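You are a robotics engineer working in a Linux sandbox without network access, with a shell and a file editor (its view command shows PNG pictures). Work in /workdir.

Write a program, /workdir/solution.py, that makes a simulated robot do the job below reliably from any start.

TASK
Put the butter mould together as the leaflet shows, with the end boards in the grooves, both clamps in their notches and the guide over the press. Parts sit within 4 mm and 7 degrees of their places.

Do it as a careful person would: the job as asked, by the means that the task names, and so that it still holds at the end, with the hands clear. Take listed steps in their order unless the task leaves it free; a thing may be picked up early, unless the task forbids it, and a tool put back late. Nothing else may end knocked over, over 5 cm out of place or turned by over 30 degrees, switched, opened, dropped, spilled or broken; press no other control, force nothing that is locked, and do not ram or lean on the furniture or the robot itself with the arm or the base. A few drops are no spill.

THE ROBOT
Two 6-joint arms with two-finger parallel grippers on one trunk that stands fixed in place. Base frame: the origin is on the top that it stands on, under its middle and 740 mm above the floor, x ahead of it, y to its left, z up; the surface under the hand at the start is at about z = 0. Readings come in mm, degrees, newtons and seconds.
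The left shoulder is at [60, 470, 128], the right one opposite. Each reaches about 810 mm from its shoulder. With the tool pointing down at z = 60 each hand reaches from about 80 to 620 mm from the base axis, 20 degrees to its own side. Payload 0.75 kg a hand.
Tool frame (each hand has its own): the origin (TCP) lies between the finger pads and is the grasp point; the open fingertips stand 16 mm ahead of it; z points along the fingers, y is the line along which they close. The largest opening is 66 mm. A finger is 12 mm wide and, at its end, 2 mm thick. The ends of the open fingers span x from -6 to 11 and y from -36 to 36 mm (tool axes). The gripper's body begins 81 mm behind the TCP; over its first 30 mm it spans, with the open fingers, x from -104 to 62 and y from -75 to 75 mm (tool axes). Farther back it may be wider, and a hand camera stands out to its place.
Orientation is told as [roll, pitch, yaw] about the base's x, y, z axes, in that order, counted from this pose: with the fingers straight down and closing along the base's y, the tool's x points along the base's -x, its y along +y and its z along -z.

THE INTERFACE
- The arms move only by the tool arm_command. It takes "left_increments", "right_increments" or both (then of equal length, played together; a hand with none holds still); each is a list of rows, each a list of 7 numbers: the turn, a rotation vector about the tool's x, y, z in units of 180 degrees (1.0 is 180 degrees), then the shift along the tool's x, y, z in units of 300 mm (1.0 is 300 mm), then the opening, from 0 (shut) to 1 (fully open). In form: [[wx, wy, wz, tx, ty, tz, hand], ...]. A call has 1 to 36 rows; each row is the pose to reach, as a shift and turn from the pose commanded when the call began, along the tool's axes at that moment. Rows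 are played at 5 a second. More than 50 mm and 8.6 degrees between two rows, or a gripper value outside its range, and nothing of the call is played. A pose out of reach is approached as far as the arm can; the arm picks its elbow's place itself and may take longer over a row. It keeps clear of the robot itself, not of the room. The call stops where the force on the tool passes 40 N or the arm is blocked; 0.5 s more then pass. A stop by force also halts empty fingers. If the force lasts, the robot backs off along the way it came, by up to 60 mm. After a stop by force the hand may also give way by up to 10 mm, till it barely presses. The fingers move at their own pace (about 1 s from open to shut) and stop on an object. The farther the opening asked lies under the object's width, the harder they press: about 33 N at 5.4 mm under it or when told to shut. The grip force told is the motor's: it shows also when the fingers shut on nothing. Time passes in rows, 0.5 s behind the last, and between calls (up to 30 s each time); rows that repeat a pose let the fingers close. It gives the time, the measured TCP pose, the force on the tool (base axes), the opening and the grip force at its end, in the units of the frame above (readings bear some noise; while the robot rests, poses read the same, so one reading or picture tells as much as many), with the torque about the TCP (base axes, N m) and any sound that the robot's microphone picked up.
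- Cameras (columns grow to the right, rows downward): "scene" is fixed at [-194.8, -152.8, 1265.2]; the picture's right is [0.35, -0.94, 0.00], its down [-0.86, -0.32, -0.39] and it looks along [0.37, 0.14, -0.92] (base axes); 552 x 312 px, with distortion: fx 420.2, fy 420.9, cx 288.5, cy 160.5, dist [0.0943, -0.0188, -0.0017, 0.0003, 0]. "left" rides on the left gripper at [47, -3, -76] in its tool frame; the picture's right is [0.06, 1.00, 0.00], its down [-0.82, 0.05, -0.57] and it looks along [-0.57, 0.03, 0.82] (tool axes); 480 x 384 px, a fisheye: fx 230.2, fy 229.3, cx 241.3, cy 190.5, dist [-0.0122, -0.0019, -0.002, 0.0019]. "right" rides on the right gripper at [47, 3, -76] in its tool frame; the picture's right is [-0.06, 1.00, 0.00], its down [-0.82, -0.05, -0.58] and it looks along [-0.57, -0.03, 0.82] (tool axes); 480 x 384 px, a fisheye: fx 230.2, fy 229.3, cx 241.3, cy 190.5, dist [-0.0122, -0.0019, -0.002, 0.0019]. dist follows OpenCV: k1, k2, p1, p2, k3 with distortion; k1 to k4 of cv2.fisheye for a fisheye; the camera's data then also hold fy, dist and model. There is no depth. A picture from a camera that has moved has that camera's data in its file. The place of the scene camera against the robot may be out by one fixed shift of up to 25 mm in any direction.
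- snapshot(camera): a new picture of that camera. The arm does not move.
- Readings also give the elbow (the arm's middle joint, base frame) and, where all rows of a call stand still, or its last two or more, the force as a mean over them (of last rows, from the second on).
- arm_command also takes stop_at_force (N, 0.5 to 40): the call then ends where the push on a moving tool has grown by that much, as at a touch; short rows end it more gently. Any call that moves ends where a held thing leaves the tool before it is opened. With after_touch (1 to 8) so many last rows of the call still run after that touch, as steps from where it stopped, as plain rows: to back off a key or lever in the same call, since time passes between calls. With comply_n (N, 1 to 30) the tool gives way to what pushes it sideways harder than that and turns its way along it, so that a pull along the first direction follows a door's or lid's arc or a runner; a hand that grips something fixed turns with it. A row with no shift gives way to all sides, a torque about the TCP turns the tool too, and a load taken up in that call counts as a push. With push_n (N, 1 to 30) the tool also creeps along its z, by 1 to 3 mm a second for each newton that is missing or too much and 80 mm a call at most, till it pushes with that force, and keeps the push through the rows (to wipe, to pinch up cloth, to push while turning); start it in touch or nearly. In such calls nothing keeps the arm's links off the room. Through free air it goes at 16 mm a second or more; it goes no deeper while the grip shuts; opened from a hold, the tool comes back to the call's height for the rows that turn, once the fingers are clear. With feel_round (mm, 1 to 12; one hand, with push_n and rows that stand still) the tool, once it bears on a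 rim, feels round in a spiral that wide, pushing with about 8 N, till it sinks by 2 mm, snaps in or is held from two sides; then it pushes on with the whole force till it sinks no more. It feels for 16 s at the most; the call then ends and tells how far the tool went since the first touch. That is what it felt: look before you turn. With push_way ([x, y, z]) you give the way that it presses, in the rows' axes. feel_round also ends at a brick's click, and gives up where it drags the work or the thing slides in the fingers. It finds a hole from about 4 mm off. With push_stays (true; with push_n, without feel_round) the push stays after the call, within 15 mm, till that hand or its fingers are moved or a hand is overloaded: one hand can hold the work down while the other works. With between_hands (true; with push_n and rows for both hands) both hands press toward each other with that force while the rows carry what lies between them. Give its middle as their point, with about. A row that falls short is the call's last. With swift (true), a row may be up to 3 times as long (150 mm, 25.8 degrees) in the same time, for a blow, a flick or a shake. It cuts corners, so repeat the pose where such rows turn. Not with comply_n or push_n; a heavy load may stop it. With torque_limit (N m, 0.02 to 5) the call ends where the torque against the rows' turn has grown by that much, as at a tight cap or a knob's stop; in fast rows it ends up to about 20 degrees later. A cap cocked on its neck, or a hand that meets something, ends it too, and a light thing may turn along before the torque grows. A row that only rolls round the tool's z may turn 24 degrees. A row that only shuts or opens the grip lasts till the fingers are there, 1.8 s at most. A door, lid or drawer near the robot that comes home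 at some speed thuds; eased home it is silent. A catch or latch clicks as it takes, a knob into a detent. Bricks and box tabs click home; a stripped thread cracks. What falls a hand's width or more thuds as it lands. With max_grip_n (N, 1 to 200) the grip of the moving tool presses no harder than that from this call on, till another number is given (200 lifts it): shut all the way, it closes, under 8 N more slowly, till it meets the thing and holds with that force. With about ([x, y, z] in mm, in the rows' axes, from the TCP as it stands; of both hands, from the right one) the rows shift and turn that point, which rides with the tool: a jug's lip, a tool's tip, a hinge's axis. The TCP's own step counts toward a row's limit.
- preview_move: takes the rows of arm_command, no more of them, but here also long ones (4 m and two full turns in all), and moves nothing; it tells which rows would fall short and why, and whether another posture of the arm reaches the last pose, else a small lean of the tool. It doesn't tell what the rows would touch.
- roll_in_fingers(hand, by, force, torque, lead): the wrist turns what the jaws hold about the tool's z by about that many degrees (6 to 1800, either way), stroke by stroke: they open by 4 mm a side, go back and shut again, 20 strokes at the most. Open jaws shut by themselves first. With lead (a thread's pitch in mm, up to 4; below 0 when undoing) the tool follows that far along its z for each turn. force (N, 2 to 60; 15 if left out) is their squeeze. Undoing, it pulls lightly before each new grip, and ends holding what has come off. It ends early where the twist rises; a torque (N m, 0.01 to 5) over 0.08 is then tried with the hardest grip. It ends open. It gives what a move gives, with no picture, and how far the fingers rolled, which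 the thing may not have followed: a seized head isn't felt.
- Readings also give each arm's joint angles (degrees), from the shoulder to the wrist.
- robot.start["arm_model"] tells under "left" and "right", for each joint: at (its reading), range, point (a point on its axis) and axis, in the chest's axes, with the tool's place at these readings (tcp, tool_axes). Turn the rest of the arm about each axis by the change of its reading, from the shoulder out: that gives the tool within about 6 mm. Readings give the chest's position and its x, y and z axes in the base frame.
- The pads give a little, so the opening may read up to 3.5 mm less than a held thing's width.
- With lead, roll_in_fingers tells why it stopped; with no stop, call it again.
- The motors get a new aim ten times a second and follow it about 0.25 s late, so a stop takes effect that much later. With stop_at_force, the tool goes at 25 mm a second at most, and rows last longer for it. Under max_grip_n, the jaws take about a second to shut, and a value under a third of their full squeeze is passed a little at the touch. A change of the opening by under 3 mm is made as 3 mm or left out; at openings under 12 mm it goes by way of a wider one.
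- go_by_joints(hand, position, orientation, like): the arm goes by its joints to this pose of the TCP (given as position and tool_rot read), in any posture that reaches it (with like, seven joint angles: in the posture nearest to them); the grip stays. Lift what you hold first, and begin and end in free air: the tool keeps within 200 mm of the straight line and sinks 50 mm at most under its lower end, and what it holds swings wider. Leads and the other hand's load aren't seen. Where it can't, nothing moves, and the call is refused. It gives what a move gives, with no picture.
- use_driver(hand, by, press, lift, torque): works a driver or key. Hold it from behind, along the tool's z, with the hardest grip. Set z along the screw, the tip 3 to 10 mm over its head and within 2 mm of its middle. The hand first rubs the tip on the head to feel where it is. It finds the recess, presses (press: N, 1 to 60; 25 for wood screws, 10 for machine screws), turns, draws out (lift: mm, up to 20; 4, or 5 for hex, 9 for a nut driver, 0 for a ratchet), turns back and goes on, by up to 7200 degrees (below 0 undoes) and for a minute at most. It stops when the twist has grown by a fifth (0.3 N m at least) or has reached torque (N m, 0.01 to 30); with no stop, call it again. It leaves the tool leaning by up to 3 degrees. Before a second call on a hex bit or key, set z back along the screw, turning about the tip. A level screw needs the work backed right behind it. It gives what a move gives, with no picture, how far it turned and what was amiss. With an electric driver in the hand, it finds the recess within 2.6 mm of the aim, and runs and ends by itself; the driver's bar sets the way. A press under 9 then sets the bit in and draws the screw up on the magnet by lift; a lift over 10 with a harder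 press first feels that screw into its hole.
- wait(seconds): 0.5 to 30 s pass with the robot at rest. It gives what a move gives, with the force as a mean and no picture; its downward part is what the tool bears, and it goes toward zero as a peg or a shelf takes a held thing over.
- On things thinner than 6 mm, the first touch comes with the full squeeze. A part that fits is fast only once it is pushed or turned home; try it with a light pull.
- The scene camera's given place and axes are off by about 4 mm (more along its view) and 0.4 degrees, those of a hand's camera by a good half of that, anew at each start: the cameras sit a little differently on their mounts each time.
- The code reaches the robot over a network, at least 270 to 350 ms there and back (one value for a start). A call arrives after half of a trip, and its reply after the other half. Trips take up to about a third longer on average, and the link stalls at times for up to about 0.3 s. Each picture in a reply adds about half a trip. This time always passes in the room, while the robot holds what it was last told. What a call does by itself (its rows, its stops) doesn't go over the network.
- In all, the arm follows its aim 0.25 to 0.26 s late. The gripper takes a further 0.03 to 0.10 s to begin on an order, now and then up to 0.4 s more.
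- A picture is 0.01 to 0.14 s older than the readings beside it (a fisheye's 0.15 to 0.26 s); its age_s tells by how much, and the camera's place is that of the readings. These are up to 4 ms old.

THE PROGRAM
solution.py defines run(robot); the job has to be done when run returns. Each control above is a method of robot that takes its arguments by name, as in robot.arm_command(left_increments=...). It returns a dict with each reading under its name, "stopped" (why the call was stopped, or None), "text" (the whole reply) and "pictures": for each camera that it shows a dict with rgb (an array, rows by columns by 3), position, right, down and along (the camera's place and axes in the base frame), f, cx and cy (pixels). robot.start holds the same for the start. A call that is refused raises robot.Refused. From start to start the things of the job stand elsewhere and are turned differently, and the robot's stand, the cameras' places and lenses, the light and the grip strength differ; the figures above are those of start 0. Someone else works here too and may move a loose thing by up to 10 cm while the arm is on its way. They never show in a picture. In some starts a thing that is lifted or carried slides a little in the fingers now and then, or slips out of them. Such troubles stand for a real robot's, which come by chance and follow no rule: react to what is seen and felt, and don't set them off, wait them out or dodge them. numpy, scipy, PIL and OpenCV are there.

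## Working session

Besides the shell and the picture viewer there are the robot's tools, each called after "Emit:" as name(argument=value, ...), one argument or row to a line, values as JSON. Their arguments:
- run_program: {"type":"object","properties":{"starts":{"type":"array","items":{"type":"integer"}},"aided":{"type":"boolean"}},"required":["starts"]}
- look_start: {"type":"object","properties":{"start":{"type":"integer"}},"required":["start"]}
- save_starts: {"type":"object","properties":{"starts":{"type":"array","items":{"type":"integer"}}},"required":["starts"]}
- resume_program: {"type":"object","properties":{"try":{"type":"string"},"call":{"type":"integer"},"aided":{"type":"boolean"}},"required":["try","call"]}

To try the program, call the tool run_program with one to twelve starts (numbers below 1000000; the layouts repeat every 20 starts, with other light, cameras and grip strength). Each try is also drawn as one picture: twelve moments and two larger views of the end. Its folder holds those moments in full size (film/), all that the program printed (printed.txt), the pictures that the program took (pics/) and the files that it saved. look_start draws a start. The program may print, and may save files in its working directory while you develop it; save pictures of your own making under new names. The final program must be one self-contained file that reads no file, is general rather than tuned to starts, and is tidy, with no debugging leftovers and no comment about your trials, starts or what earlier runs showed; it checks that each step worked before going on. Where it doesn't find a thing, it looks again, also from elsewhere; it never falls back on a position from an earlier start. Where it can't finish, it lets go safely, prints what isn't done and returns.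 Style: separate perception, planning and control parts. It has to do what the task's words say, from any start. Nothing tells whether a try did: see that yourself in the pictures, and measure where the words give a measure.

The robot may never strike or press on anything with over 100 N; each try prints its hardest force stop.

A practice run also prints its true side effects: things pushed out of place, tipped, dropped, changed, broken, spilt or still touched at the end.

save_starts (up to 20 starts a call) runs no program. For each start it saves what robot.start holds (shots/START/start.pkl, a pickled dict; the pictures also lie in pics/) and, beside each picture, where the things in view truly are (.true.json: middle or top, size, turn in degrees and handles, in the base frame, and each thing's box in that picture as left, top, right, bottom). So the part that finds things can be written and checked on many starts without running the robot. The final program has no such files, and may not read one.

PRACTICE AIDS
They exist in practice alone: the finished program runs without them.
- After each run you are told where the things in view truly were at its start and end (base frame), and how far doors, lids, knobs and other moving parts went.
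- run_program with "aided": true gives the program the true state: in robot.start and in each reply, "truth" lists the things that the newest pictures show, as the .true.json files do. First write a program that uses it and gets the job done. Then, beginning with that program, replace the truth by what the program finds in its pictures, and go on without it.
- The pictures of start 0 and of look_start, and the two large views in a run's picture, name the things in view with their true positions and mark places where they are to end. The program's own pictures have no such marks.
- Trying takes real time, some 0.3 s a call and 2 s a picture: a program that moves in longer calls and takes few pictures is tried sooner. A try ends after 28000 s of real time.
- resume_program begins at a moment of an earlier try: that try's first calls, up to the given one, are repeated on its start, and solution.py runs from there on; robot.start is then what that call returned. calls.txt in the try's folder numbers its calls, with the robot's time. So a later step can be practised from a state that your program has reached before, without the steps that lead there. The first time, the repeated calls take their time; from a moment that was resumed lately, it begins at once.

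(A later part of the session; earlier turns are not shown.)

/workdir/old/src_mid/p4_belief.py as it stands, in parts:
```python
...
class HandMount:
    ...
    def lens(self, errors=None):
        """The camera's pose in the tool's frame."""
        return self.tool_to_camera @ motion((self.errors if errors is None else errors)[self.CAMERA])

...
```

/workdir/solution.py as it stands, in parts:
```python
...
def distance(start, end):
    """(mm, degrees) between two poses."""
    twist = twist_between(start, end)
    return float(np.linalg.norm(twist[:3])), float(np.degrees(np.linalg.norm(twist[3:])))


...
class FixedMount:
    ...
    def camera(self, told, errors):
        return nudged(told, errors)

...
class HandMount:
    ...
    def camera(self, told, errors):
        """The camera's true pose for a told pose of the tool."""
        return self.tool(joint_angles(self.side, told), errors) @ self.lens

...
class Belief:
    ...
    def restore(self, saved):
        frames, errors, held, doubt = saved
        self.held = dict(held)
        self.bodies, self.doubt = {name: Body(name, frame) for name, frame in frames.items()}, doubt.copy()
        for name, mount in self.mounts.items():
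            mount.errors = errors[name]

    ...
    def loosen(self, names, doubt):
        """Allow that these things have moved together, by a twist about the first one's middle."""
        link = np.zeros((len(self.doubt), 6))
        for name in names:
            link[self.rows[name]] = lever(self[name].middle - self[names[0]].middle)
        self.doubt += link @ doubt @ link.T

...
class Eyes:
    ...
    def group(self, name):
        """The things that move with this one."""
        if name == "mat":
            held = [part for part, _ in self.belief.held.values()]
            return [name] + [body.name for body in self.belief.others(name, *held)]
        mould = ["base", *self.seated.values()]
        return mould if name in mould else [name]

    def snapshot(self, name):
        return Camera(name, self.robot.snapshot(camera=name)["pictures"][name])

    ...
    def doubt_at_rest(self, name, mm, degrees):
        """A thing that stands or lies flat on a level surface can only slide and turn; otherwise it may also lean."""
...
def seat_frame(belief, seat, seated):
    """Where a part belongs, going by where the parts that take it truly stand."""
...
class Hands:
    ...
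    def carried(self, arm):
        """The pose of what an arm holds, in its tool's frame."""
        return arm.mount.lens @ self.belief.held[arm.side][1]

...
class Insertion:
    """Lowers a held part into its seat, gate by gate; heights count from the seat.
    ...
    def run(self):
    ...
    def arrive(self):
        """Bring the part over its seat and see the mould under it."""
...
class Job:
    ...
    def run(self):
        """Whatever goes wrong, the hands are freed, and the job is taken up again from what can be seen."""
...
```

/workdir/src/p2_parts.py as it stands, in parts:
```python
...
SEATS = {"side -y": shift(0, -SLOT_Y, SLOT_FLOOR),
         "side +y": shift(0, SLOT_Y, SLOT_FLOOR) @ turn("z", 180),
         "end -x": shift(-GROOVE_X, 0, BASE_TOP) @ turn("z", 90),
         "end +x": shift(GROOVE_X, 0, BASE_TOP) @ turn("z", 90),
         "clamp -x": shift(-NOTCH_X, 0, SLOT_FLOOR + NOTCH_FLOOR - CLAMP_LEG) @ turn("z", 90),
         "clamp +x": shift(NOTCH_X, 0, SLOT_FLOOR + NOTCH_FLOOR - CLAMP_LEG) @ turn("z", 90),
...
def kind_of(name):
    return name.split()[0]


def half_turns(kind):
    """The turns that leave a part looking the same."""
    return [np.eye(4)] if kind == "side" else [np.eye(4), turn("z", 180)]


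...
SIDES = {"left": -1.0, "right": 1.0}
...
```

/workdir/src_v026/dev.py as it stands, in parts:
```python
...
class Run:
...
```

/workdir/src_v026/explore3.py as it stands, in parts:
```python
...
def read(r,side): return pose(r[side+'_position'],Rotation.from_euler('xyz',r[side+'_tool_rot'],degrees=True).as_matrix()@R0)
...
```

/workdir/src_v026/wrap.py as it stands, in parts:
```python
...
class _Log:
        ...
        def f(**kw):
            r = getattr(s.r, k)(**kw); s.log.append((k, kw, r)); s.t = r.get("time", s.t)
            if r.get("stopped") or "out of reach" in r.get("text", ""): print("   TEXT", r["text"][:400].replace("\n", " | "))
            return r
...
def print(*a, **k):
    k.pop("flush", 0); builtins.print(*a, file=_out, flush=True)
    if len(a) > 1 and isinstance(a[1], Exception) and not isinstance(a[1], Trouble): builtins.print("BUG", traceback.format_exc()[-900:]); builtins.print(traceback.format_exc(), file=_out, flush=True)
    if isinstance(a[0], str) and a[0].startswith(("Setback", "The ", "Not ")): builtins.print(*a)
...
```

View /workdir/runs/028_start182/film.png

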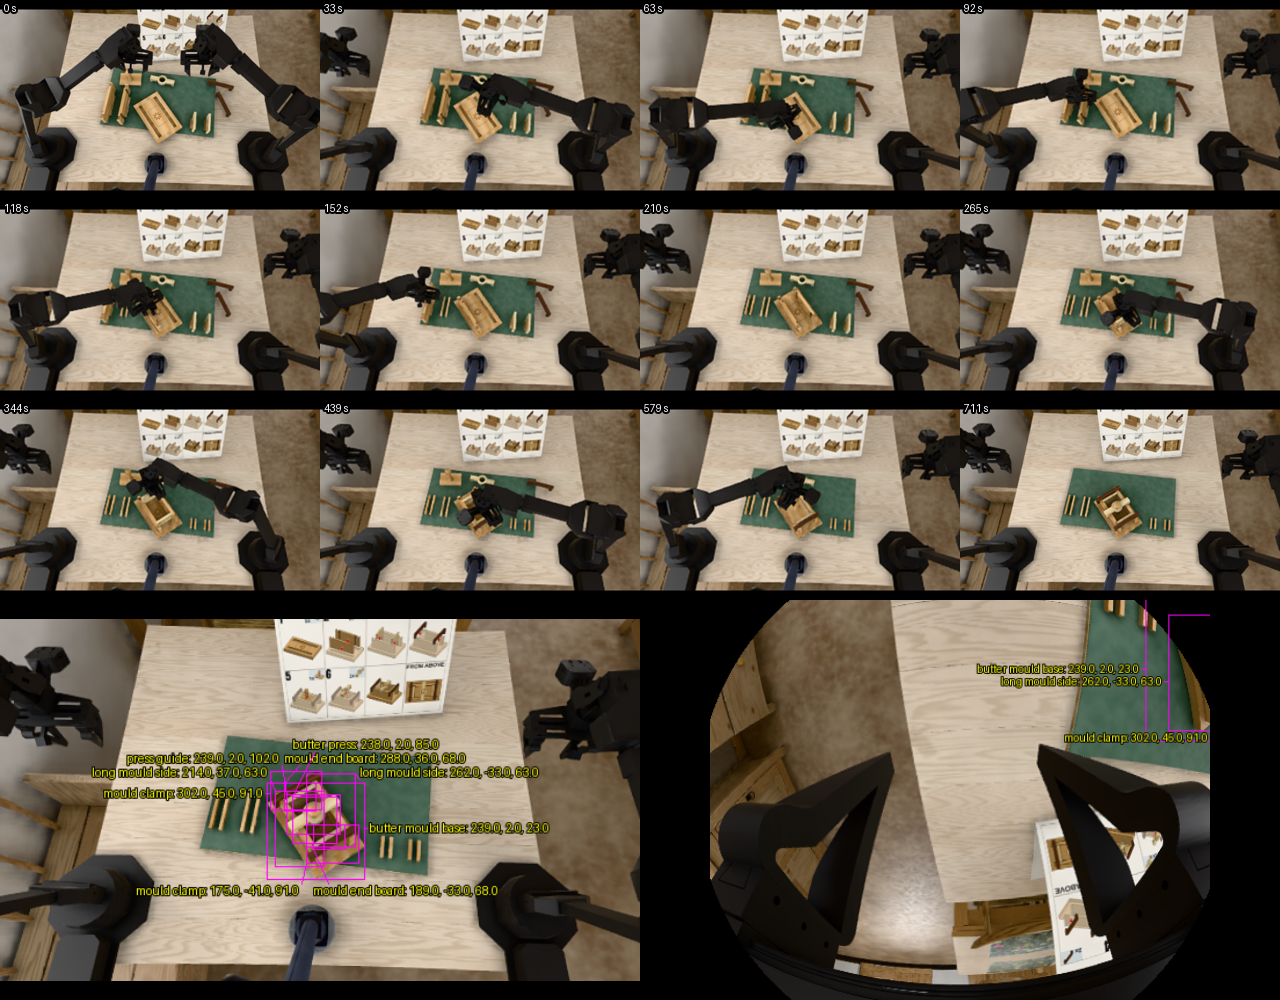

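```bash
cd /workdir; ls -la --time-style=full-iso runs/028_start182 | head; ls -la --time-style=full-iso runs/028_start182/pics | sed -n '4p;$p'; cat src/t_swing.py; sed -n '1,/if __name__/p' src/t_alarm.py; sed -n '115,132p' runs/026_start182/calls.txt | cut -c1-160; cat src/wrap.py
```

```text
total 75036
drwxr-xr-x   4 agent agent     4096 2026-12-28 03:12:39.354781274 +0000 .
drwxr-xr-x 144 agent agent     4096 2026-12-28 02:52:17.334836153 +0000 ..
-rw-r--r--   1 agent agent     7177 1970-01-01 00:00:00.000000000 +0000 calls.txt
drwxr-xr-x   2 agent agent     4096 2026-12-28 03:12:39.326781275 +0000 film
-rw-r--r--   1 agent agent  1528097 1970-01-01 00:00:00.000000000 +0000 film.png
-rw-r--r--   1 agent agent 75071550 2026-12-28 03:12:00.682783010 +0000 log.pkl
drwxr-xr-x   2 agent agent    12288 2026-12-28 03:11:49.954082148 +0000 pics
-rw-r--r--   1 agent agent       27 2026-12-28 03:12:00.592271835 +0000 printed.txt
-rw-r--r--   1 agent agent   153465 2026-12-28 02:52:17.344287909 +0000 solution.py
-rw-r--r-- 1 agent agent    271 1970-01-01 00:00:00.000000000 +0000 000_left.json
-rw-r--r-- 1 agent agent 258560 1970-01-01 00:00:00.000000000 +0000 360_left.png
exec(open('src/t_alarm.py').read().split("if __name__")[0])
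run='026_start182'
def start():
    B,E,cam=setup(run,(238,2,35),(306,-8,-96),{'side -y':'side 2','side +y':'side 1'})
    for k,r in enumerate(END_RACKS,1): B.put(f'end {k}',B['mat'].frame@r,spread((1,.4,.2),(.2,.05,.3))); E.firm.add(f'end {k}')
    s0=pickle.load(open('shots/0/start.pkl','rb')); tl={s:inverse(read_pose(s0,s))@Camera(s,s0['pictures'][s]).told for s in SIDES}
    def cam(n,w):
        s,p=pic(run,n); c=Camera(s,p); c.told=c.told@inverse(tl[s]); E.prepare(c,w); B.aim(c); return c
    for n in (113,113,116): print(n,E.track(cam(n,66. if n==113 else 50.),'end 1'),E.match['end 1'])
    m=B.mounts['right']; c=cam(121,9.); tool=shift(z=-LIFT)@c.frame@inverse(m.lens)
    E.grab('right','end 1',tool,inverse(B['end 1'].frame)@tool)
    return B,E,cam
def hold(B):
    g=inverse(B.mounts['right'].lens@B.held['right'][1]); return g[:3,3],Rotation.from_matrix((g@inverse(DOWN))[:3,:3]).as_euler('xyz',degrees=True)
if __name__=='__main__':
    B,E,cam=start(); ims=[]
    for n in (121,124,126,129,134,136,138,141):
        c=cam(n,9.); t=time.process_time(); v=E.track(c,'base' if n>121 else None)
        print(n,[k for k in v if not v[k]],'q %.2f base %.2f'%(E.match['end 1'],E.match.get('base',0)),*hold(B),'%.1fs'%(time.process_time()-t))
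        ims.append(lab(overlay(c,B.others(),2,held='end 1')[:600,280:680],n))
    cv2.imwrite('view/a.png',grid(ims,4))
exec(open('src/dev.py').read())
np.set_printoptions(precision=1)
from PIL import Image
def pic(run,n,cam=None):
    f=glob.glob(f'runs/{run}/pics/{n:03d}_{cam or "*"}.png')[0]; p=json.load(open(f[:-4]+'.json')) if glob.glob(f[:-4]+'.json') else {}
    p['rgb']=np.array(Image.open(f).convert('RGB')); return f.split('_')[-1][:-4],p
TOLD={s:pose((47,-3*-SIDES[s]*1,-76),Rotation.from_matrix(np.array([[-0.06*SIDES[s],1,0],[-0.82,-0.05*SIDES[s],-0.575],[-0.57,-0.03*SIDES[s],0.82]]).T).as_matrix()) for s in SIDES}
def setup(run,base,mat,parts):
    s0=pickle.load(open('shots/0/start.pkl','rb')); mounts={}; tl={}
    for s in SIDES:
        tl[s]=inverse(read_pose(s0,s))@Camera(s,s0['pictures'][s]).told
        mounts[s]=HandMount(s,find_lens(Camera(s,pic(run,0,s)[1]),tl[s]))
    B=Belief({'scene':FixedMount(),**mounts}); E=Eyes(None,B)
    B.put('mat',shift(*mat[:2])@turn('z',mat[2]+90),spread((1,1,.1),(.02,.02,.4)))
    B.put('base',shift(*base[:2],MAT_TOP)@turn('z',base[2]),spread((2,2,.3),(.2,.2,1)))
    for seat,n in parts.items(): E.seat(n,seat,B['base'].frame@SEATS[seat])
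    E.firm|={'mat','base'}
    def cam(n):
        s,p=pic(run,n); c=Camera(s,p); c.told=c.told@inverse(tl[s]); E.prepare(c,66.); B.aim(c); return c
    return B,E,cam
def go(run,base,mat,parts,nums,out):
    B,E,cam=setup(run,base,mat,parts); ims=[]
    for rep in range(2):
        for n in nums:
            c=cam(n); v=E.track(c,'base')
            if rep:
                print(run,n,v,'q%.2f'%E.match['base'],pe(B['base'].frame))
                for seat in parts:
                    r=E.examine(c,seat); print('    ',seat,(r[0],round(r[1],2)) if r else None)
                ims.append(lab(overlay(c,B.others(),2)[:620,80:880],n))
    cv2.imwrite(out,grid(ims,2))
if __name__=='__main__':
115 284.6 s arm_command
116 286.8 s arm_command
117 290.1 s arm_command
118 291.8 s arm_command
119 292.1 s snapshot
120 296.2 s arm_command
121 297.7 s arm_command
122 299.1 s arm_command
123 300.6 s arm_command
124 300.9 s snapshot
125 305.5 s arm_command
126 307.4 s arm_command
127 309.3 s arm_command
128 309.6 s snapshot
129 314.1 s arm_command
130 314.5 s snapshot
131 319.3 s arm_command
132 319.6 s snapshot


# ---- development wrapper
import pickle, time, traceback
_run = run
_KIND = {'butter mould base':'base','long mould side':'side','mould end board':'end','mould clamp':'clamp','butter press':'press','press guide':'guide','butter mould board':'mat'}
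class _Log:
    def __init__(s, robot): s.r = robot; s.start = robot.start; s.log = [("start", {}, robot.start)]; s.Refused = robot.Refused; s.t = 0
    def __getattr__(s, k):
        def f(**kw):
            r = getattr(s.r, k)(**kw); s.log.append((k, kw, r)); s.t = r.get("time", s.t)
            if r.get("stopped") or "out of reach" in r.get("text", ""): print("   TEXT", r["text"][:400].replace("\n", " | "))
            return r
        return f
def _things(r):
    t = r.get('truth') or []
    return t['things'] if isinstance(t, dict) else t
def _truth(L, B, name):
    c = [t for t in _things(L.log[-1][2]) if _KIND.get(t['name']) == kind_of(name)]
    mat = [t for t in _things(L.start) if _KIND.get(t['name']) == 'mat']
    if not c or not mat or name not in B.bodies: return ''
    G = shift(*mat[0]['centre'][:2]) @ turn('z', wrap(mat[0]['yaw'] + 90, 180)) @ inverse(shift(*B['mat'].frame[:2, 3]) @ turn('z', heading(B['mat'].frame)))
    p = apply(G @ B[name].frame, (0, 0, B[name].shape.high[2] / 2)); t = min(c, key=lambda t: np.linalg.norm(t['centre'] - p))
    return f"{p - t['centre']} {lean(B[name].frame):.1f}/{t['tilt']}"
def _trace(L):
    np.set_printoptions(precision=1, suppress=True, linewidth=200)
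    look, follow, opening = Hands.look, Arm.follow, Arm.set_opening
    def tlook(self, arm, wanted=None):
        B = self.belief; before = inverse(B['mat'].frame) @ arm.tool; pre = (B.save(), set(self.eyes.firm), dict(self.eyes.seated), wanted, dict(self.eyes.last_told)); t0 = time.process_time()
        v = look(self, arm, wanted); L.views.append((len(L.log) - 1, B.save(), arm.width, pre)); h = ""
        for n in (wanted, self.held_by(arm)):
            if n: h += f" |{n} <{self.eyes.match.get(n,0):.2f}> {_truth(L, B, n)}"
        if arm.side in B.held:
            g = inverse(self.carried(arm)); h += f" hold {g[:3,3]} {Rotation.from_matrix((g@inverse(DOWN))[:3,:3]).as_euler('xyz',degrees=True)}"
        print(f"  #{len(L.log)-1} v{len(L.views)-1} t{L.t:.0f} {arm.side[0]} {time.process_time()-t0:.1f}s d{twist_between(before,inverse(B['mat'].frame)@arm.tool)[:3]}", " ".join(k.upper().replace(" ","") for k, x in v.items() if not x), h, flush=True)
        return v
    def tfollow(self, path, touching=False):
        follow(self, path, touching); t = twist_between(self.mount.tool(path[-1]), self.tool); r = L.log[-1][2]
        print(f"    #{len(L.log)-1} {self.side[0]} n{len(path)}{'T' if touching else ''} at{self.tool[:3,3]} miss{t[:3]}{np.degrees(t[3:])} F{np.array(r[self.side+'_wrist_force'])} w{self.width}", flush=True)
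    def topen(self, o):
        opening(self, o); print(f"    #{len(L.log)-1} opening {o:.0f} -> {self.width} f{L.log[-1][2][self.side+'_gripper_force']} at{self.tool[:3,3]}")
    Hands.look, Arm.follow, Arm.set_opening = tlook, tfollow, topen
    examine = Eyes.examine
    def texamine(self, camera, seat):
        r = examine(self, camera, seat); n = self.seated[seat]
        print(f"{n}: examined q{r[1] if r else 0:.2f} margin {r[0][0] - r[0][1:].max() if r else 0:.0f}"); return r
    Eyes.examine = texamine
    find = Eyes.find
    def tfind(self, camera, name, *a):
        t0 = time.process_time(); r = find(self, camera, name, *a); B = self.belief
        print(f"== find {name} {camera.name} #{len(L.log)-1} {r} {time.process_time()-t0:.0f}s", (f"q{self.match[name]:.2f} {apply(inverse(B['mat'].frame), B[name].middle)} lean {lean(B[name].frame):.0f} " + _truth(L, B, name)) if r else ""); return r
    Eyes.find = tfind
    for cls, names in ((Job, "fit_part move_base set_aside put_right"), (Hands, "find_again shift_base straighten take put_down hand_over roll_on slide confirm"), (Insertion, "pass_gate sink descend line_up")):
        for name in names.split():
            if hasattr(cls, name):
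                def make(name, f, cls):
                    def g(self, *a, **k):
                        if cls is not Insertion: print("==", name, [x for x in a if isinstance(x, str)], flush=True)
                        r = f(self, *a, **k)
                        if cls is Insertion: o = self.offsets(); print("   --", name, a[:1], a[1][:2, 3] if len(a) > 1 else "", r, "off", o.mean(0), "ends", o[:2].mean(0), o[2:].mean(0), flush=True)
                        return r
                    return g
                setattr(cls, name, make(name, getattr(cls, name), cls))
import builtins, sys
_out = open("trace.txt", "w") if "/workdir/src" not in sys.path else sys.stdout
def print(*a, **k):
    k.pop("flush", 0); builtins.print(*a, file=_out, flush=True)
    if len(a) > 1 and isinstance(a[1], Exception) and not isinstance(a[1], Trouble): builtins.print("BUG", traceback.format_exc()[-900:]); builtins.print(traceback.format_exc(), file=_out, flush=True)
    if isinstance(a[0], str) and a[0].startswith(("Setback", "The ", "Not ")): builtins.print(*a)
def run(robot):
    L = _Log(robot); L.views = []; _trace(L)
    try:
        _run(L)
    except Exception:
        traceback.print_exc(file=sys.stdout); print(traceback.format_exc())
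    finally:
        if type(robot).__name__ != "Replay": pickle.dump((L.log, L.views), open("log.pkl", "wb"))
```

```bash
cd /workdir && sed -n '/^class Arm/,/def raised/p' src/p6*.py | head -90; ls src; sed -n '/^class Eyes/,/def find_mat/p' src/p5_eyes.py
```

```text
class Arm:
    """Moves one arm to true poses.

    A joint stops short of its command by its friction, so the command leads in the way the joint is
    going. What is still missing after a move through free air is added to the next commands.
    """

    FRICTION = np.array([0.18, 0.75, 0.2, 0.1, 0.15, 0.18])
    SMALLEST = np.array([0.07, 0.3, 0.12, 0.12, 0.12, 0.12])
    BLOCKED = 14.0                                 # N upward; friction alone reads less

    def __init__(self, robot, side, mount):
        self.robot, self.side, self.mount = robot, side, mount
        self.opening, self.lead, self.sag = FULL_OPENING, np.zeros(6), np.zeros(6)
        self._read(robot.start)
        self.command = tool_pose(side, self.joints)

    @property
    def tool(self):
        return self.mount.tool(self.joints)

    def _read(self, reply):
        self.told, self.width = read_pose(reply, self.side), reply[self.side + "_grip_width"]
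        self.joints, self.load = joint_angles(self.side, self.told), reply[self.side + "_wrist_force"][2]

    def _play(self, poses):
        """Command the poses, one a row. If the robot ends the call early, its command is where it stands."""
        for first in range(0, len(poses), 36):
            steps = [inverse(self.command) @ each for each in poses[first:first + 36]]
            rows = [[*Rotation.from_matrix(step[:3, :3]).as_rotvec() / np.pi, *step[:3, 3] / 300,
                     self.opening / FULL_OPENING] for step in steps]
            try:
                reply = self.robot.arm_command(**{self.side + "_increments": np.array(rows).tolist()})
            except self.robot.Refused as refusal:
                raise Trouble(f"the {self.side} arm refused to move: {refusal}") from refusal
            self._read(reply)
            self.command = poses[first:first + 36][-1]
            if reply["stopped"] or "out of reach" in reply["text"]:
                self.command, self.lead = tool_pose(self.side, self.joints - self.sag), np.zeros(6)
                raise Trouble(f"the {self.side} arm was stopped: {reply['stopped'] or 'out of reach'}")

    def follow(self, path, touching=False):
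        """Pass through joint positions, a row for each."""
        poses, previous = [], self.joints
        moving = np.abs(np.array(path) - self.joints).max(0) > self.SMALLEST
        for joints in path:
            change = np.where(moving, joints - previous, 0.0)
            self.lead = np.clip(self.lead + change / 0.08, -1.0, 1.0)
            last = poses[-1] if poses else self.command
            goal = tool_pose(self.side, joints + self.lead * self.FRICTION - self.sag)
            mm, degrees = distance(last, goal)
            poses += between(last, goal, int(max(mm / 48, degrees / 8.3)) + 1)
            previous = joints
        far = np.abs(path[-1] - self.joints).max() > 3.0
        self._play(poses + 2 * poses[-1:])
        if (not touching and self.load < self.BLOCKED) or self.tool[2, 3] < self.mount.tool(path[-1])[2, 3] - 1.0:
            self.sag = np.clip(self.sag + (0.8 if far else 0.5) * (self.joints - path[-1]), -3.0, 3.0)

    def line(self, start, goal, step):
        """Joint positions along a straight way between two tool poses."""
        mm, degrees = distance(start, goal)
        return [self.mount.joints(each) for each in between(start, goal, int(max(mm / step, 5 * degrees / step)) + 1)]

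    def move(self, goal, step=8.0, touching=False):
        """Go straight to a tool pose, at so many mm a row."""
        path = self.line(self.tool, goal, step)
        if min(map(slack, path)) < min(-4.0, slack(self.joints) - 0.5):
            raise Trouble(f"the {self.side} arm can't reach there")
        self.follow(path, touching)

    def raised(self, tool, height):
an4.py
bundle.py
check.py
dev.py
ed.py
explore2.py
explore3.py
explore_lib.py
fingerfit.py
fit0.py
joints.py
kin0.py
kinfit.py
ortho.py
p0_head.py
p1_geom.py
p2_parts.py
p3_fit.py
p4_belief.py
p5_eyes.py
p6_arm.py
p7_plan.py
p8_hands.py
p9_job.py
plot.py
replay.py
shapes0.py
slips.py
stats.py
t1.py
t_alarm.py
t_alarm2.py
t_cand.py
t_cand2.py
t_cast.py
t_cast2.py
t_cl.py
t_exam.py
t_face.py
t_facing.py
t_fall.py
t_find.py
t_first.py
t_fric.py
t_gap.py
t_groove.py
t_groove2.py
t_hand.py
t_hand2.py
t_heldlog.py
t_heldshow.py
t_hist.py
t_last.py
t_mat.py
t_mould.py
t_on.py
t_on2.py
t_plan.py
t_plan2.py
t_plan3.py
t_sc.py
t_scene.py
t_seat.py
t_sidelog.py
t_sight.py
t_slide.py
t_swing.py
t_tab.py
t_told.py
t_tone.py
t_topple.py
t_wrongbase.py
t_zoom.py
viewer.py
wrap.py
x_drop.py
x_hand.py
x_redo.py
class Eyes:
    """Takes pictures and keeps the belief in step with them."""

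    MATCHED = 0.55                                 # the share of edge points that confirms a place
    SURE = 0.8                                     # with this share no other place is looked for
    PRESENT = 0.4                                  # with less a thing isn't there
    FOUND = 0.27                                   # the least product of this share and the cover of its colour
    WRONG_COLOUR = -0.45                           # with less cover the edges are those of another thing
    SURPRISE = 2.5                                 # the merit by which a less likely story has to be better
    ENOUGH = 25                                    # so many edge points must show to judge by

    def __init__(self, robot, belief):
        self.robot, self.belief = robot, belief
        self.firm = set()                          # things confirmed by a hand's camera
        self.seated = {}                           # for each filled seat: the part in it
        self.match = {}                            # for each thing: the share of its edges in the last fit
        self.stood = {}                            # for a thing that went missing: where it last was upright
        self.mistaken = []                         # (name, middle) of sightings that a near look didn't bear out
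        self.last_told = {}                        # for each hand: its pose at the last picture

    def group(self, name):
        """The things that move with this one."""
        if name == "mat":
            held = [part for part, _ in self.belief.held.values()]
            return [name] + [body.name for body in self.belief.others(name, *held)]
        mould = ["base", *self.seated.values()]
        return mould if name in mould else [name]

    def snapshot(self, name):
        return Camera(name, self.robot.snapshot(camera=name)["pictures"][name])

    def scene_picture(self, joints):
        """A new picture of the scene camera, without what the arms cover at these readings."""
        camera = self.snapshot("scene")
        self.belief.aim(camera)
        for side in SIDES:
            for points in arm_hulls(side, joints[side]):
                if apply(inverse(camera.frame), points)[:, 2].min() > 0:
                    camera.hide(points, 2)
        return camera

    def hand_picture(self, side, told_tool, opening):
        """A new picture of a hand at rest with these readings."""
        camera = self.snapshot(side)
        camera.told = told_tool
        self.prepare(camera, opening)
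        self.belief.aim(camera)
        return camera

    def prepare(self, camera, opening):
        """Leave out the hand's own fingers, and allow for the way it has come since its last picture."""
        mount = self.belief.mounts[camera.name]
        camera.frame, camera.jaws = mount.lens, (mount.lens, opening)
        for corners, _ in FINGER_PIECES:
            lines = np.linspace(corners[:, None], corners[None], 7).reshape(-1, 3)
            for points in finger_points(opening, lines):
                camera.hide(points, 4)
        mm, degrees = distance(self.last_told.get(camera.name, camera.told), camera.told)
        self.belief.fade(camera.name, 0.93 * math.exp(-mm / 150 - degrees / 60))
        self.last_told[camera.name] = camera.told

    def find_mat(self, camera):
```

```bash
cd /workdir && cat src/dev.py | head -60; sed -n '/def save/,/def [a-qs-z]/p' src/p4_belief.py; sed -n '/^class HandMount/,/def tool/p' src/p4_belief.py; sed -n '110,135p' runs/028_start182/trace.txt | cut -c1-200; sed -n '100,114p' runs/026_start182/calls.txt | tr '\n' ';'; ls runs/026_start182/pics | sed -n '60,80p' | tr '\n' ' '
```

```text
import sys,time,pickle,json,glob; sys.path.insert(0,'/workdir/src')
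from viewer import grid,lab,pics
for _f in sorted(glob.glob('/workdir/src/p[0-9]_*.py')): exec(compile(open(_f).read(),_f,'exec'))
np.set_printoptions(linewidth=220,suppress=True,precision=2)
KIND={'butter mould base':'base','long mould side':'side','mould end board':'end','mould clamp':'clamp','butter press':'press','press guide':'guide','butter mould board':'mat'}
def truth_frames(things):
    out={}; n={}
    for t in sorted(things,key=lambda t:abs(t['centre'][1])):
        k=KIND.get(t['name'])
        if not k: continue
        n[k]=n.get(k,0)+1; name=k+(' %d'%n[k] if k in('side','end','clamp') else '')
        yaw=t['yaw']+(90 if k in('end','clamp','guide','mat') else 0)
        F=shift(*t['centre'])@turn('z',yaw)
        if t['tilt']>45: F=F@turn('x',t['tilt'])
        out[name]=F@shift(z=-(11.5 if k=='mat' else SHAPES[k].high[2]/2))
    return out
def shot(n):
    s=pickle.load(open(f'/workdir/shots/{n}/start.pkl','rb')); return s,truth_frames(json.load(open(f'/workdir/shots/{n}/pics/000_scene.true.json'))['things'])
def overlay(cam,bodies,S=2,rgb=None,held=None):
    im=cv2.resize(np.ascontiguousarray(np.clip(cam.rgb if rgb is None else rgb,0,255)[...,::-1].astype(np.uint8)),None,fx=S,fy=S,interpolation=cv2.INTER_CUBIC)
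    m=cv2.resize(cam.usable,None,fx=S,fy=S,interpolation=cv2.INTER_NEAREST); im[m==0]=im[m==0]*.75+[30,0,30]
    for b in bodies:
        o=Outline(cam,b,bodies,held=b.name==held)
        if o.count:
            o.search(cam,3)
            for p,m in zip(o.pixels,o.match()): cv2.circle(im,(int((p[0]+.5)*S),int((p[1]+.5)*S)),1,(255,0,0) if m>.5 else (0,0,255),-1)
    return im
class Run:
        s.log,s.views=pickle.load(open(f'/workdir/runs/{path}/log.pkl','rb')); s.start=s.log[0][2]
        class R: start=s.start
        s.job=Job(R); s.B=s.job.belief; s.E=s.job.eyes
    def cam(s,v):
        i,saved,w=s.views[v][:3]; s.B.restore(saved); (name,p),=s.log[i][2]['pictures'].items()
        c=Camera(name,p); j=i
        while s.log[j][0]=='snapshot': j-=1
        c.told=read_pose(s.log[j][2],name); keep=s.B.save(); s.job.eyes.prepare(c,w); s.B.restore(keep); s.B.aim(c); return c
    def things(s,i):
        while 'truth' not in s.log[i][2]: i-=1
        t=s.log[i][2]['truth']; return t['things'] if isinstance(t,dict) else t
    def show(s,vs,out='/workdir/view/a.png',n=2,S=2,crop=(40,0,440,310)):
        ims=[]
        for v in vs:
            c=s.cam(v); im=overlay(c,s.B.others(),S,held=s.B.held.get(c.name,[0])[0])[crop[1]*S:crop[3]*S,crop[0]*S:crop[2]*S][::-1,::-1]; ims.append(lab(im,v))
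        cv2.imwrite(out,grid(ims,n))
def pe(F): return np.r_[F[:3,3],Rotation.from_matrix(F[:3,:3]).as_euler('xyz',degrees=True)]
def sd(B,n): return np.sqrt(np.diag(B.doubt)[B.rows[n]])*[1,1,1,57.3,57.3,57.3]
    def save(self):
        return ({name: body.frame for name, body in self.bodies.items()},
                {name: mount.errors for name, mount in self.mounts.items()}, dict(self.held), self.doubt.copy())

    def restore(self, saved):
        frames, errors, held, doubt = saved
        self.held = dict(held)
        self.bodies, self.doubt = {name: Body(name, frame) for name, frame in frames.items()}, doubt.copy()
        for name, mount in self.mounts.items():
            mount.errors = errors[name]

    def put(self, name, frame, doubt):
class HandMount:
    """An arm with its camera: how their true poses follow from the joint readings.

    The errors are the joints' offsets and three twists: of the shoulder, of the hand on the wrist,
    and a small remainder at the tool, which holds only near the posture where it was seen.
    """

    SHOULDER, WRIST, REMAINDER = slice(6, 12), slice(12, 18), slice(18, 24)
    REMAINDER_DOUBT = spread(0.6, 0.15)

    def __init__(self, side, lens):
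        self.side, self.errors = side, np.zeros(24)
        self.lens = lens                           # the camera's pose in the tool's frame
        self.doubt = block_diag(np.diag(np.radians([1.3, 1.0, 1.0, 2.8, 2.2, 3.8]) ** 2),
                                spread(3.0, 0.35), spread(1.2, 0.25), self.REMAINDER_DOUBT)

    def _ends(self, errors):
        return (nudged(np.eye(4), errors[self.SHOULDER], shoulder(self.side)),
                motion(errors[self.WRIST] + errors[self.REMAINDER]))

    def tool(self, joints, errors=None):
== fit_part ['end']
    #88 l n28 at[318.8 450.8 241.2] miss[-1.2  0.8  3.2][-1.2 -0.5 -0.1] F[ 7.  -0.6  4.5] w66.0
    #89 r n22 at[ 164.4 -164.6  125.5] miss[ 0.4  2.1 -0.6][-0.3 -0.8  0.2] F[0.5 1.4 3.7] w66.0
  #90 v23 t216 r 0.4s d[-4.3  2.5  0.9]   |end 1 <0.94> 
== take ['end 1']
    #91 opening 50 -> 50.0 f0.1 at[ 161.7 -162.5  125.2]
    #92 r n3 at[ 166.2 -166.8  103.3] miss[ 0.5 -0.4 -0.9][-0.3  0.1 -0.1] F[0.1 2.8 3.5] w50.0
  #93 v24 t220 r 0.3s d[-0.1 -0.5 -0.3]   |end 1 <0.94> 
    #94 r n7 at[ 166.4 -166.3   64.9] miss[0.7 0.3 1.1][ 0.1 -0.2 -0.1] F[0.4 1.4 4.2] w50.0
    #95 opening 0 -> 9.0 f24.0 at[ 166.1 -166.4   64. ]
    #96 r n6 at[ 164.2 -168.    95. ] miss[-1.9 -1.6 -1.1][0.  0.2 0.4] F[ 0.   0.8 -6.1] w9.0
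  #97 v25 t228 r 0.3s d[0.  0.  0.1]   |end 1 <0.97>  hold [-7.6  0.  52. ] [ 0.  -6.2  0.2]
    #98 r n34 at[179.  -35.5 177.6] miss[ 1.   1.3 -0.3][-0.3 -0.1 -0.2] F[0.2 1.6 3.8] w9.0
  #99 v26 t237 r 0.6s d[-0.4 -1.1 -0.5]   |base <0.88>  |end 1 <0.83>  hold [-7.5 -0.  52. ] [-0.  -6.1  0.2]
    #100 r n4 at[179.  -36.8 160.5] miss[ 0.7  0.2 -2.5][-0.1 -0.   0.1] F[1.6 4.2 3.1] w9.0
  #101 v27 t240 r 1.0s d[-0.   0.  -0.2]   |base <0.86>  |end 1 <0.87>  hold [-7.6 -0.  52.1] [-0.  -6.   0.2]
   -- line_up (65.0,)  None off [-0.1 -0.8 73.3] ends [-0.1 -0.8 73.3] [-0.1 -0.7 73.2]
    #102 r n3T at[178.9 -36.9 155.9] miss[ 0.6  0.2 -0.5][ 0.1 -0.  -0. ] F[0.5 3.3 3.1] w9.0
    #103 r n3T at[178.8 -37.3 152.4] miss[ 0.4 -0.2  0.5][ 0.1 -0.  -0.1] F[0.5 4.  3.4] w9.0
    #104 r n3T at[179.  -37.  149.9] miss[0.6 0.2 1.6][ 0.2 -0.   0. ] F[0.8 1.7 3.3] w9.0
    #105 r n3T at[178.4 -36.7 147.5] miss[-0.   0.5  1.6][0.3 0.  0. ] F[0.6 1.1 3.7] w9.0
   -- sink (60.0,)  True off [ 0.6 -0.4 60.5] ends [ 0.6 -0.4 60.3] [ 0.6 -0.4 60.7]
  #106 v28 t250 r 0.8s d[ 0.1 -0.2 -0.2]   |base <0.86>  |end 1 <0.81>  hold [-7.6 -0.  52.1] [-0.  -6.   0.2]
   -- pass_gate (65.0,) [0. 0.] True off [ 0.4 -0.3 60.2] ends [ 0.4 -0.2 60. ] [ 0.4 -0.3 60.5]
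    #107 r n4 at[178.3 -37.  134.4] miss[-0.3  0.3  1. ][0.3 0.  0.3] F[0.8 1.8 3.5] w9.0
  #108 v29 t253 r 0.6s d[0.  0.1 0.1]   |base <0.85>  |end 1 <0.83>  hold [-7.5 -0.1 52. ] [-0.1 -6.1  0.2]
100 252.6 s snapshot;101 255.3 s arm_command;102 256.7 s arm_command;103 257.1 s snapshot;104 261.0 s arm_command;105 262.9 s arm_command;106 264.8 s arm_command;107 265.1 s snapshot;108 269.0 s arm_command;109 269.3 s snapshot;110 273.3 s arm_command;111 273.6 s snapshot;112 278.0 s arm_command;113 278.4 s snapshot;114 282.5 s arm_command;121_right.png 124_right.json 124_right.png 126_right.json 126_right.png 129_right.json 129_right.png 134_right.json 134_right.png 136_right.json 136_right.png 138_right.json 138_right.png 141_right.json 141_right.png 147_right.json 147_right.png 153_right.json 153_right.png 157_right.json 157_right.png 
```

```bash
cd /workdir && sed -n '84,101p' runs/026_start182/calls.txt | tr '\n' ';'; echo; grep -c snapshot runs/026_start182/calls.txt; python3 - <<'EOF'
import glob,re
sn=[int(l.split()[0]) for l in open('/workdir/runs/026_start182/calls.txt') if 'snapshot' in l]
ps=sorted(int(f.split('/')[-1][:3]) for f in glob.glob('/workdir/runs/026_start182/pics/*.png') if not f.split('/')[-1].startswith('000'))
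print(len(sn),len(ps)); print(list(zip(sn,ps))[20:32])
EOF
```

```text
84 209.7 s arm_command;85 211.4 s arm_command;86 211.8 s snapshot;87 220.1 s arm_command;88 225.9 s arm_command;89 226.2 s snapshot;90 228.6 s arm_command;91 230.4 s arm_command;92 230.8 s snapshot;93 234.0 s arm_command;94 236.5 s arm_command;95 238.9 s arm_command;96 239.3 s snapshot;97 248.0 s arm_command;98 248.3 s snapshot;99 252.2 s arm_command;100 252.6 s snapshot;101 255.3 s arm_command;
189
189 189
[(71, 92), (73, 94), (81, 104), (86, 109), (89, 113), (92, 116), (96, 121), (98, 124), (100, 126), (103, 129), (107, 134), (109, 136)]
```

```bash
cd /workdir && export OMP_NUM_THREADS=1 && cat > src/t_mkprobe.py <<'EOF'
exec(open('src/dev.py').read())
import base64
R=Run('028_start182'); i,saved,w,pre=R.views[25]
def plain(x):
    if isinstance(x,np.ndarray): return x.tolist()
    if isinstance(x,dict): return {k:plain(v) for k,v in x.items()}
    if isinstance(x,(tuple,list)): return [plain(v) for v in x]
    return x
state=dict(saved=plain(saved),firm=sorted(pre[1]),seated=pre[2],lens={s:R.B.mounts[s].lens.tolist() for s in SIDES})
open('src/x_swing.py','w').write('''
_STATE = %r
def _run(robot):
    global find_lens
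    find_lens = lambda camera, told: np.array(_STATE["lens"][camera.name])
    start = dict(robot.wait(seconds=0.5))
    start["pictures"] = {s: robot.snapshot(camera=s)["pictures"][s] for s in SIDES}
    robot.start = start
    job = Job(robot); hands, B = job.hands, job.belief
    frames, errors, held, doubt = _STATE["saved"]
    B.restore(({k: np.array(v) for k, v in frames.items()}, {k: np.array(v) for k, v in errors.items()},
               {k: (v[0], np.array(v[1])) for k, v in held.items()}, np.array(doubt)))
    job.eyes.firm, job.eyes.seated = set(_STATE["firm"]), dict(_STATE["seated"])
    B.loosen(job.eyes.group("base"), job.eyes.doubt_at_rest("base", 1.5, 1.0))
    arm = job.arms["right"]; arm.opening = 0.0
    hands.gripped["right"], hands.taken["right"] = arm.width, hands.carried(arm)
    here = arm.tool @ hands.carried(arm)
    place = min((seat_frame(B, s, job.eyes.seated) @ h for s in ("end -x", "end +x") for h in half_turns("end")), key=lambda f: sum(distance(f, here)))
    try:
        Insertion(hands, arm, lambda: place).arrive()
        print("The probe saw no trouble")
    except Trouble as trouble:
        print("Setback:", trouble)
    job.missing = lambda: [s for s in SEATS if s not in job.eyes.seated and (kind_of(s) == "side" or not any(kind_of(t) == "end" for t in job.eyes.seated)) and kind_of(s) in ("side", "end")]
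    review = job.review
    job.review = lambda seats, arm=None: review([s for s in seats if s in job.eyes.seated], arm)
    job.run()
''' % state)
print(pre[2],pre[1],list(saved[0]))
EOF
python3 src/t_mkprobe.py && ./build.sh && cat src/x_swing.py >> solution.py && grep -n "^SEATS" -A8 src/p2_parts.py
```

```text
{'side +y': 'side 1', 'side -y': 'side 2'} {'end 1', 'guide', 'base', 'mat', 'press', 'side 1', 'side 2', 'clamp 1', 'clamp 2', 'end 2'} ['mat', 'side 1', 'side 2', 'end 1', 'end 2', 'base', 'clamp 1', 'clamp 2', 'press', 'guide']
2893 solution.py
16:SEATS = {"side -y": shift(0, -SLOT_Y, SLOT_FLOOR),
17-         "side +y": shift(0, SLOT_Y, SLOT_FLOOR) @ turn("z", 180),
18-         "end -x": shift(-GROOVE_X, 0, BASE_TOP) @ turn("z", 90),
19-         "end +x": shift(GROOVE_X, 0, BASE_TOP) @ turn("z", 90),
20-         "clamp -x": shift(-NOTCH_X, 0, SLOT_FLOOR + NOTCH_FLOOR - CLAMP_LEG) @ turn("z", 90),
21-         "clamp +x": shift(NOTCH_X, 0, SLOT_FLOOR + NOTCH_FLOOR - CLAMP_LEG) @ turn("z", 90),
22-         "press": shift(0, 0, BASE_TOP),
23-         "guide": shift(0, 0, SLOT_FLOOR + SIDE_TOP - GUIDE_LEG) @ turn("z", 90)}
24-
```

Emit:
resume_program(
  try="026_start182",
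  call=97,
)

```text
start 182: the program ran to its end; ended at 1339 s after 533 calls; force stops 0; side effects: none; picture: runs/029_start182/film.png
truly, at the start (base frame, mm): butter mould base middle [218.0, 3.0, 23.0], turned 35.0 degrees; long mould side middle [268.0, 161.0, 48.0], turned 174.0 degrees; mould end board middle [189.0, -167.0, 44.0], turned -96.0 degrees; mould clamp middle [289.0, -314.0, 19.0], turned 112.0 degrees; long mould side middle [275.0, 236.0, 48.0], turned -6.0 degrees; mould end board middle [183.0, -232.0, 44.0], turned -96.0 degrees; mould clamp middle [387.0, -306.0, 25.0], turned -13.0 degrees; butter press middle [416.0, 147.0, 61.0], turned 91.0 degrees; press guide middle [409.0, -15.0, 25.0], turned 167.0 degrees; butter mould board middle [306.0, -8.0, 12.0], turned -96.0 degrees; butter mould leaflet middle [648.0, -110.0, 133.0], turned -85.0 degrees
truly, at the end (base frame, mm): butter mould base middle [239.0, 2.0, 23.0], turned 35.0 degrees; long mould side middle [215.0, 37.0, 63.0], turned -145.0 degrees; mould end board middle [282.0, -155.0, 44.0], turned -156.0 degrees; mould clamp middle [289.0, -314.0, 19.0], turned 112.0 degrees; long mould side middle [258.0, -25.0, 63.0], turned 35.0 degrees; mould end board middle [183.0, -232.0, 44.0], turned -96.0 degrees; mould clamp middle [387.0, -306.0, 25.0], turned -13.0 degrees; butter press middle [416.0, 148.0, 61.0], turned 91.0 degrees; press guide middle [409.0, -15.0, 25.0], turned 167.0 degrees
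Setback: the end 1 has swung in the fingers
Setback: the side 2 no longer stands upright
Setback: the end 1 doesn't go in
Setback: the end 1 doesn't go in
Setback: the end 1 doesn't go in
Setback: the end 1 doesn't go in
Not done: end -x, end +x
```

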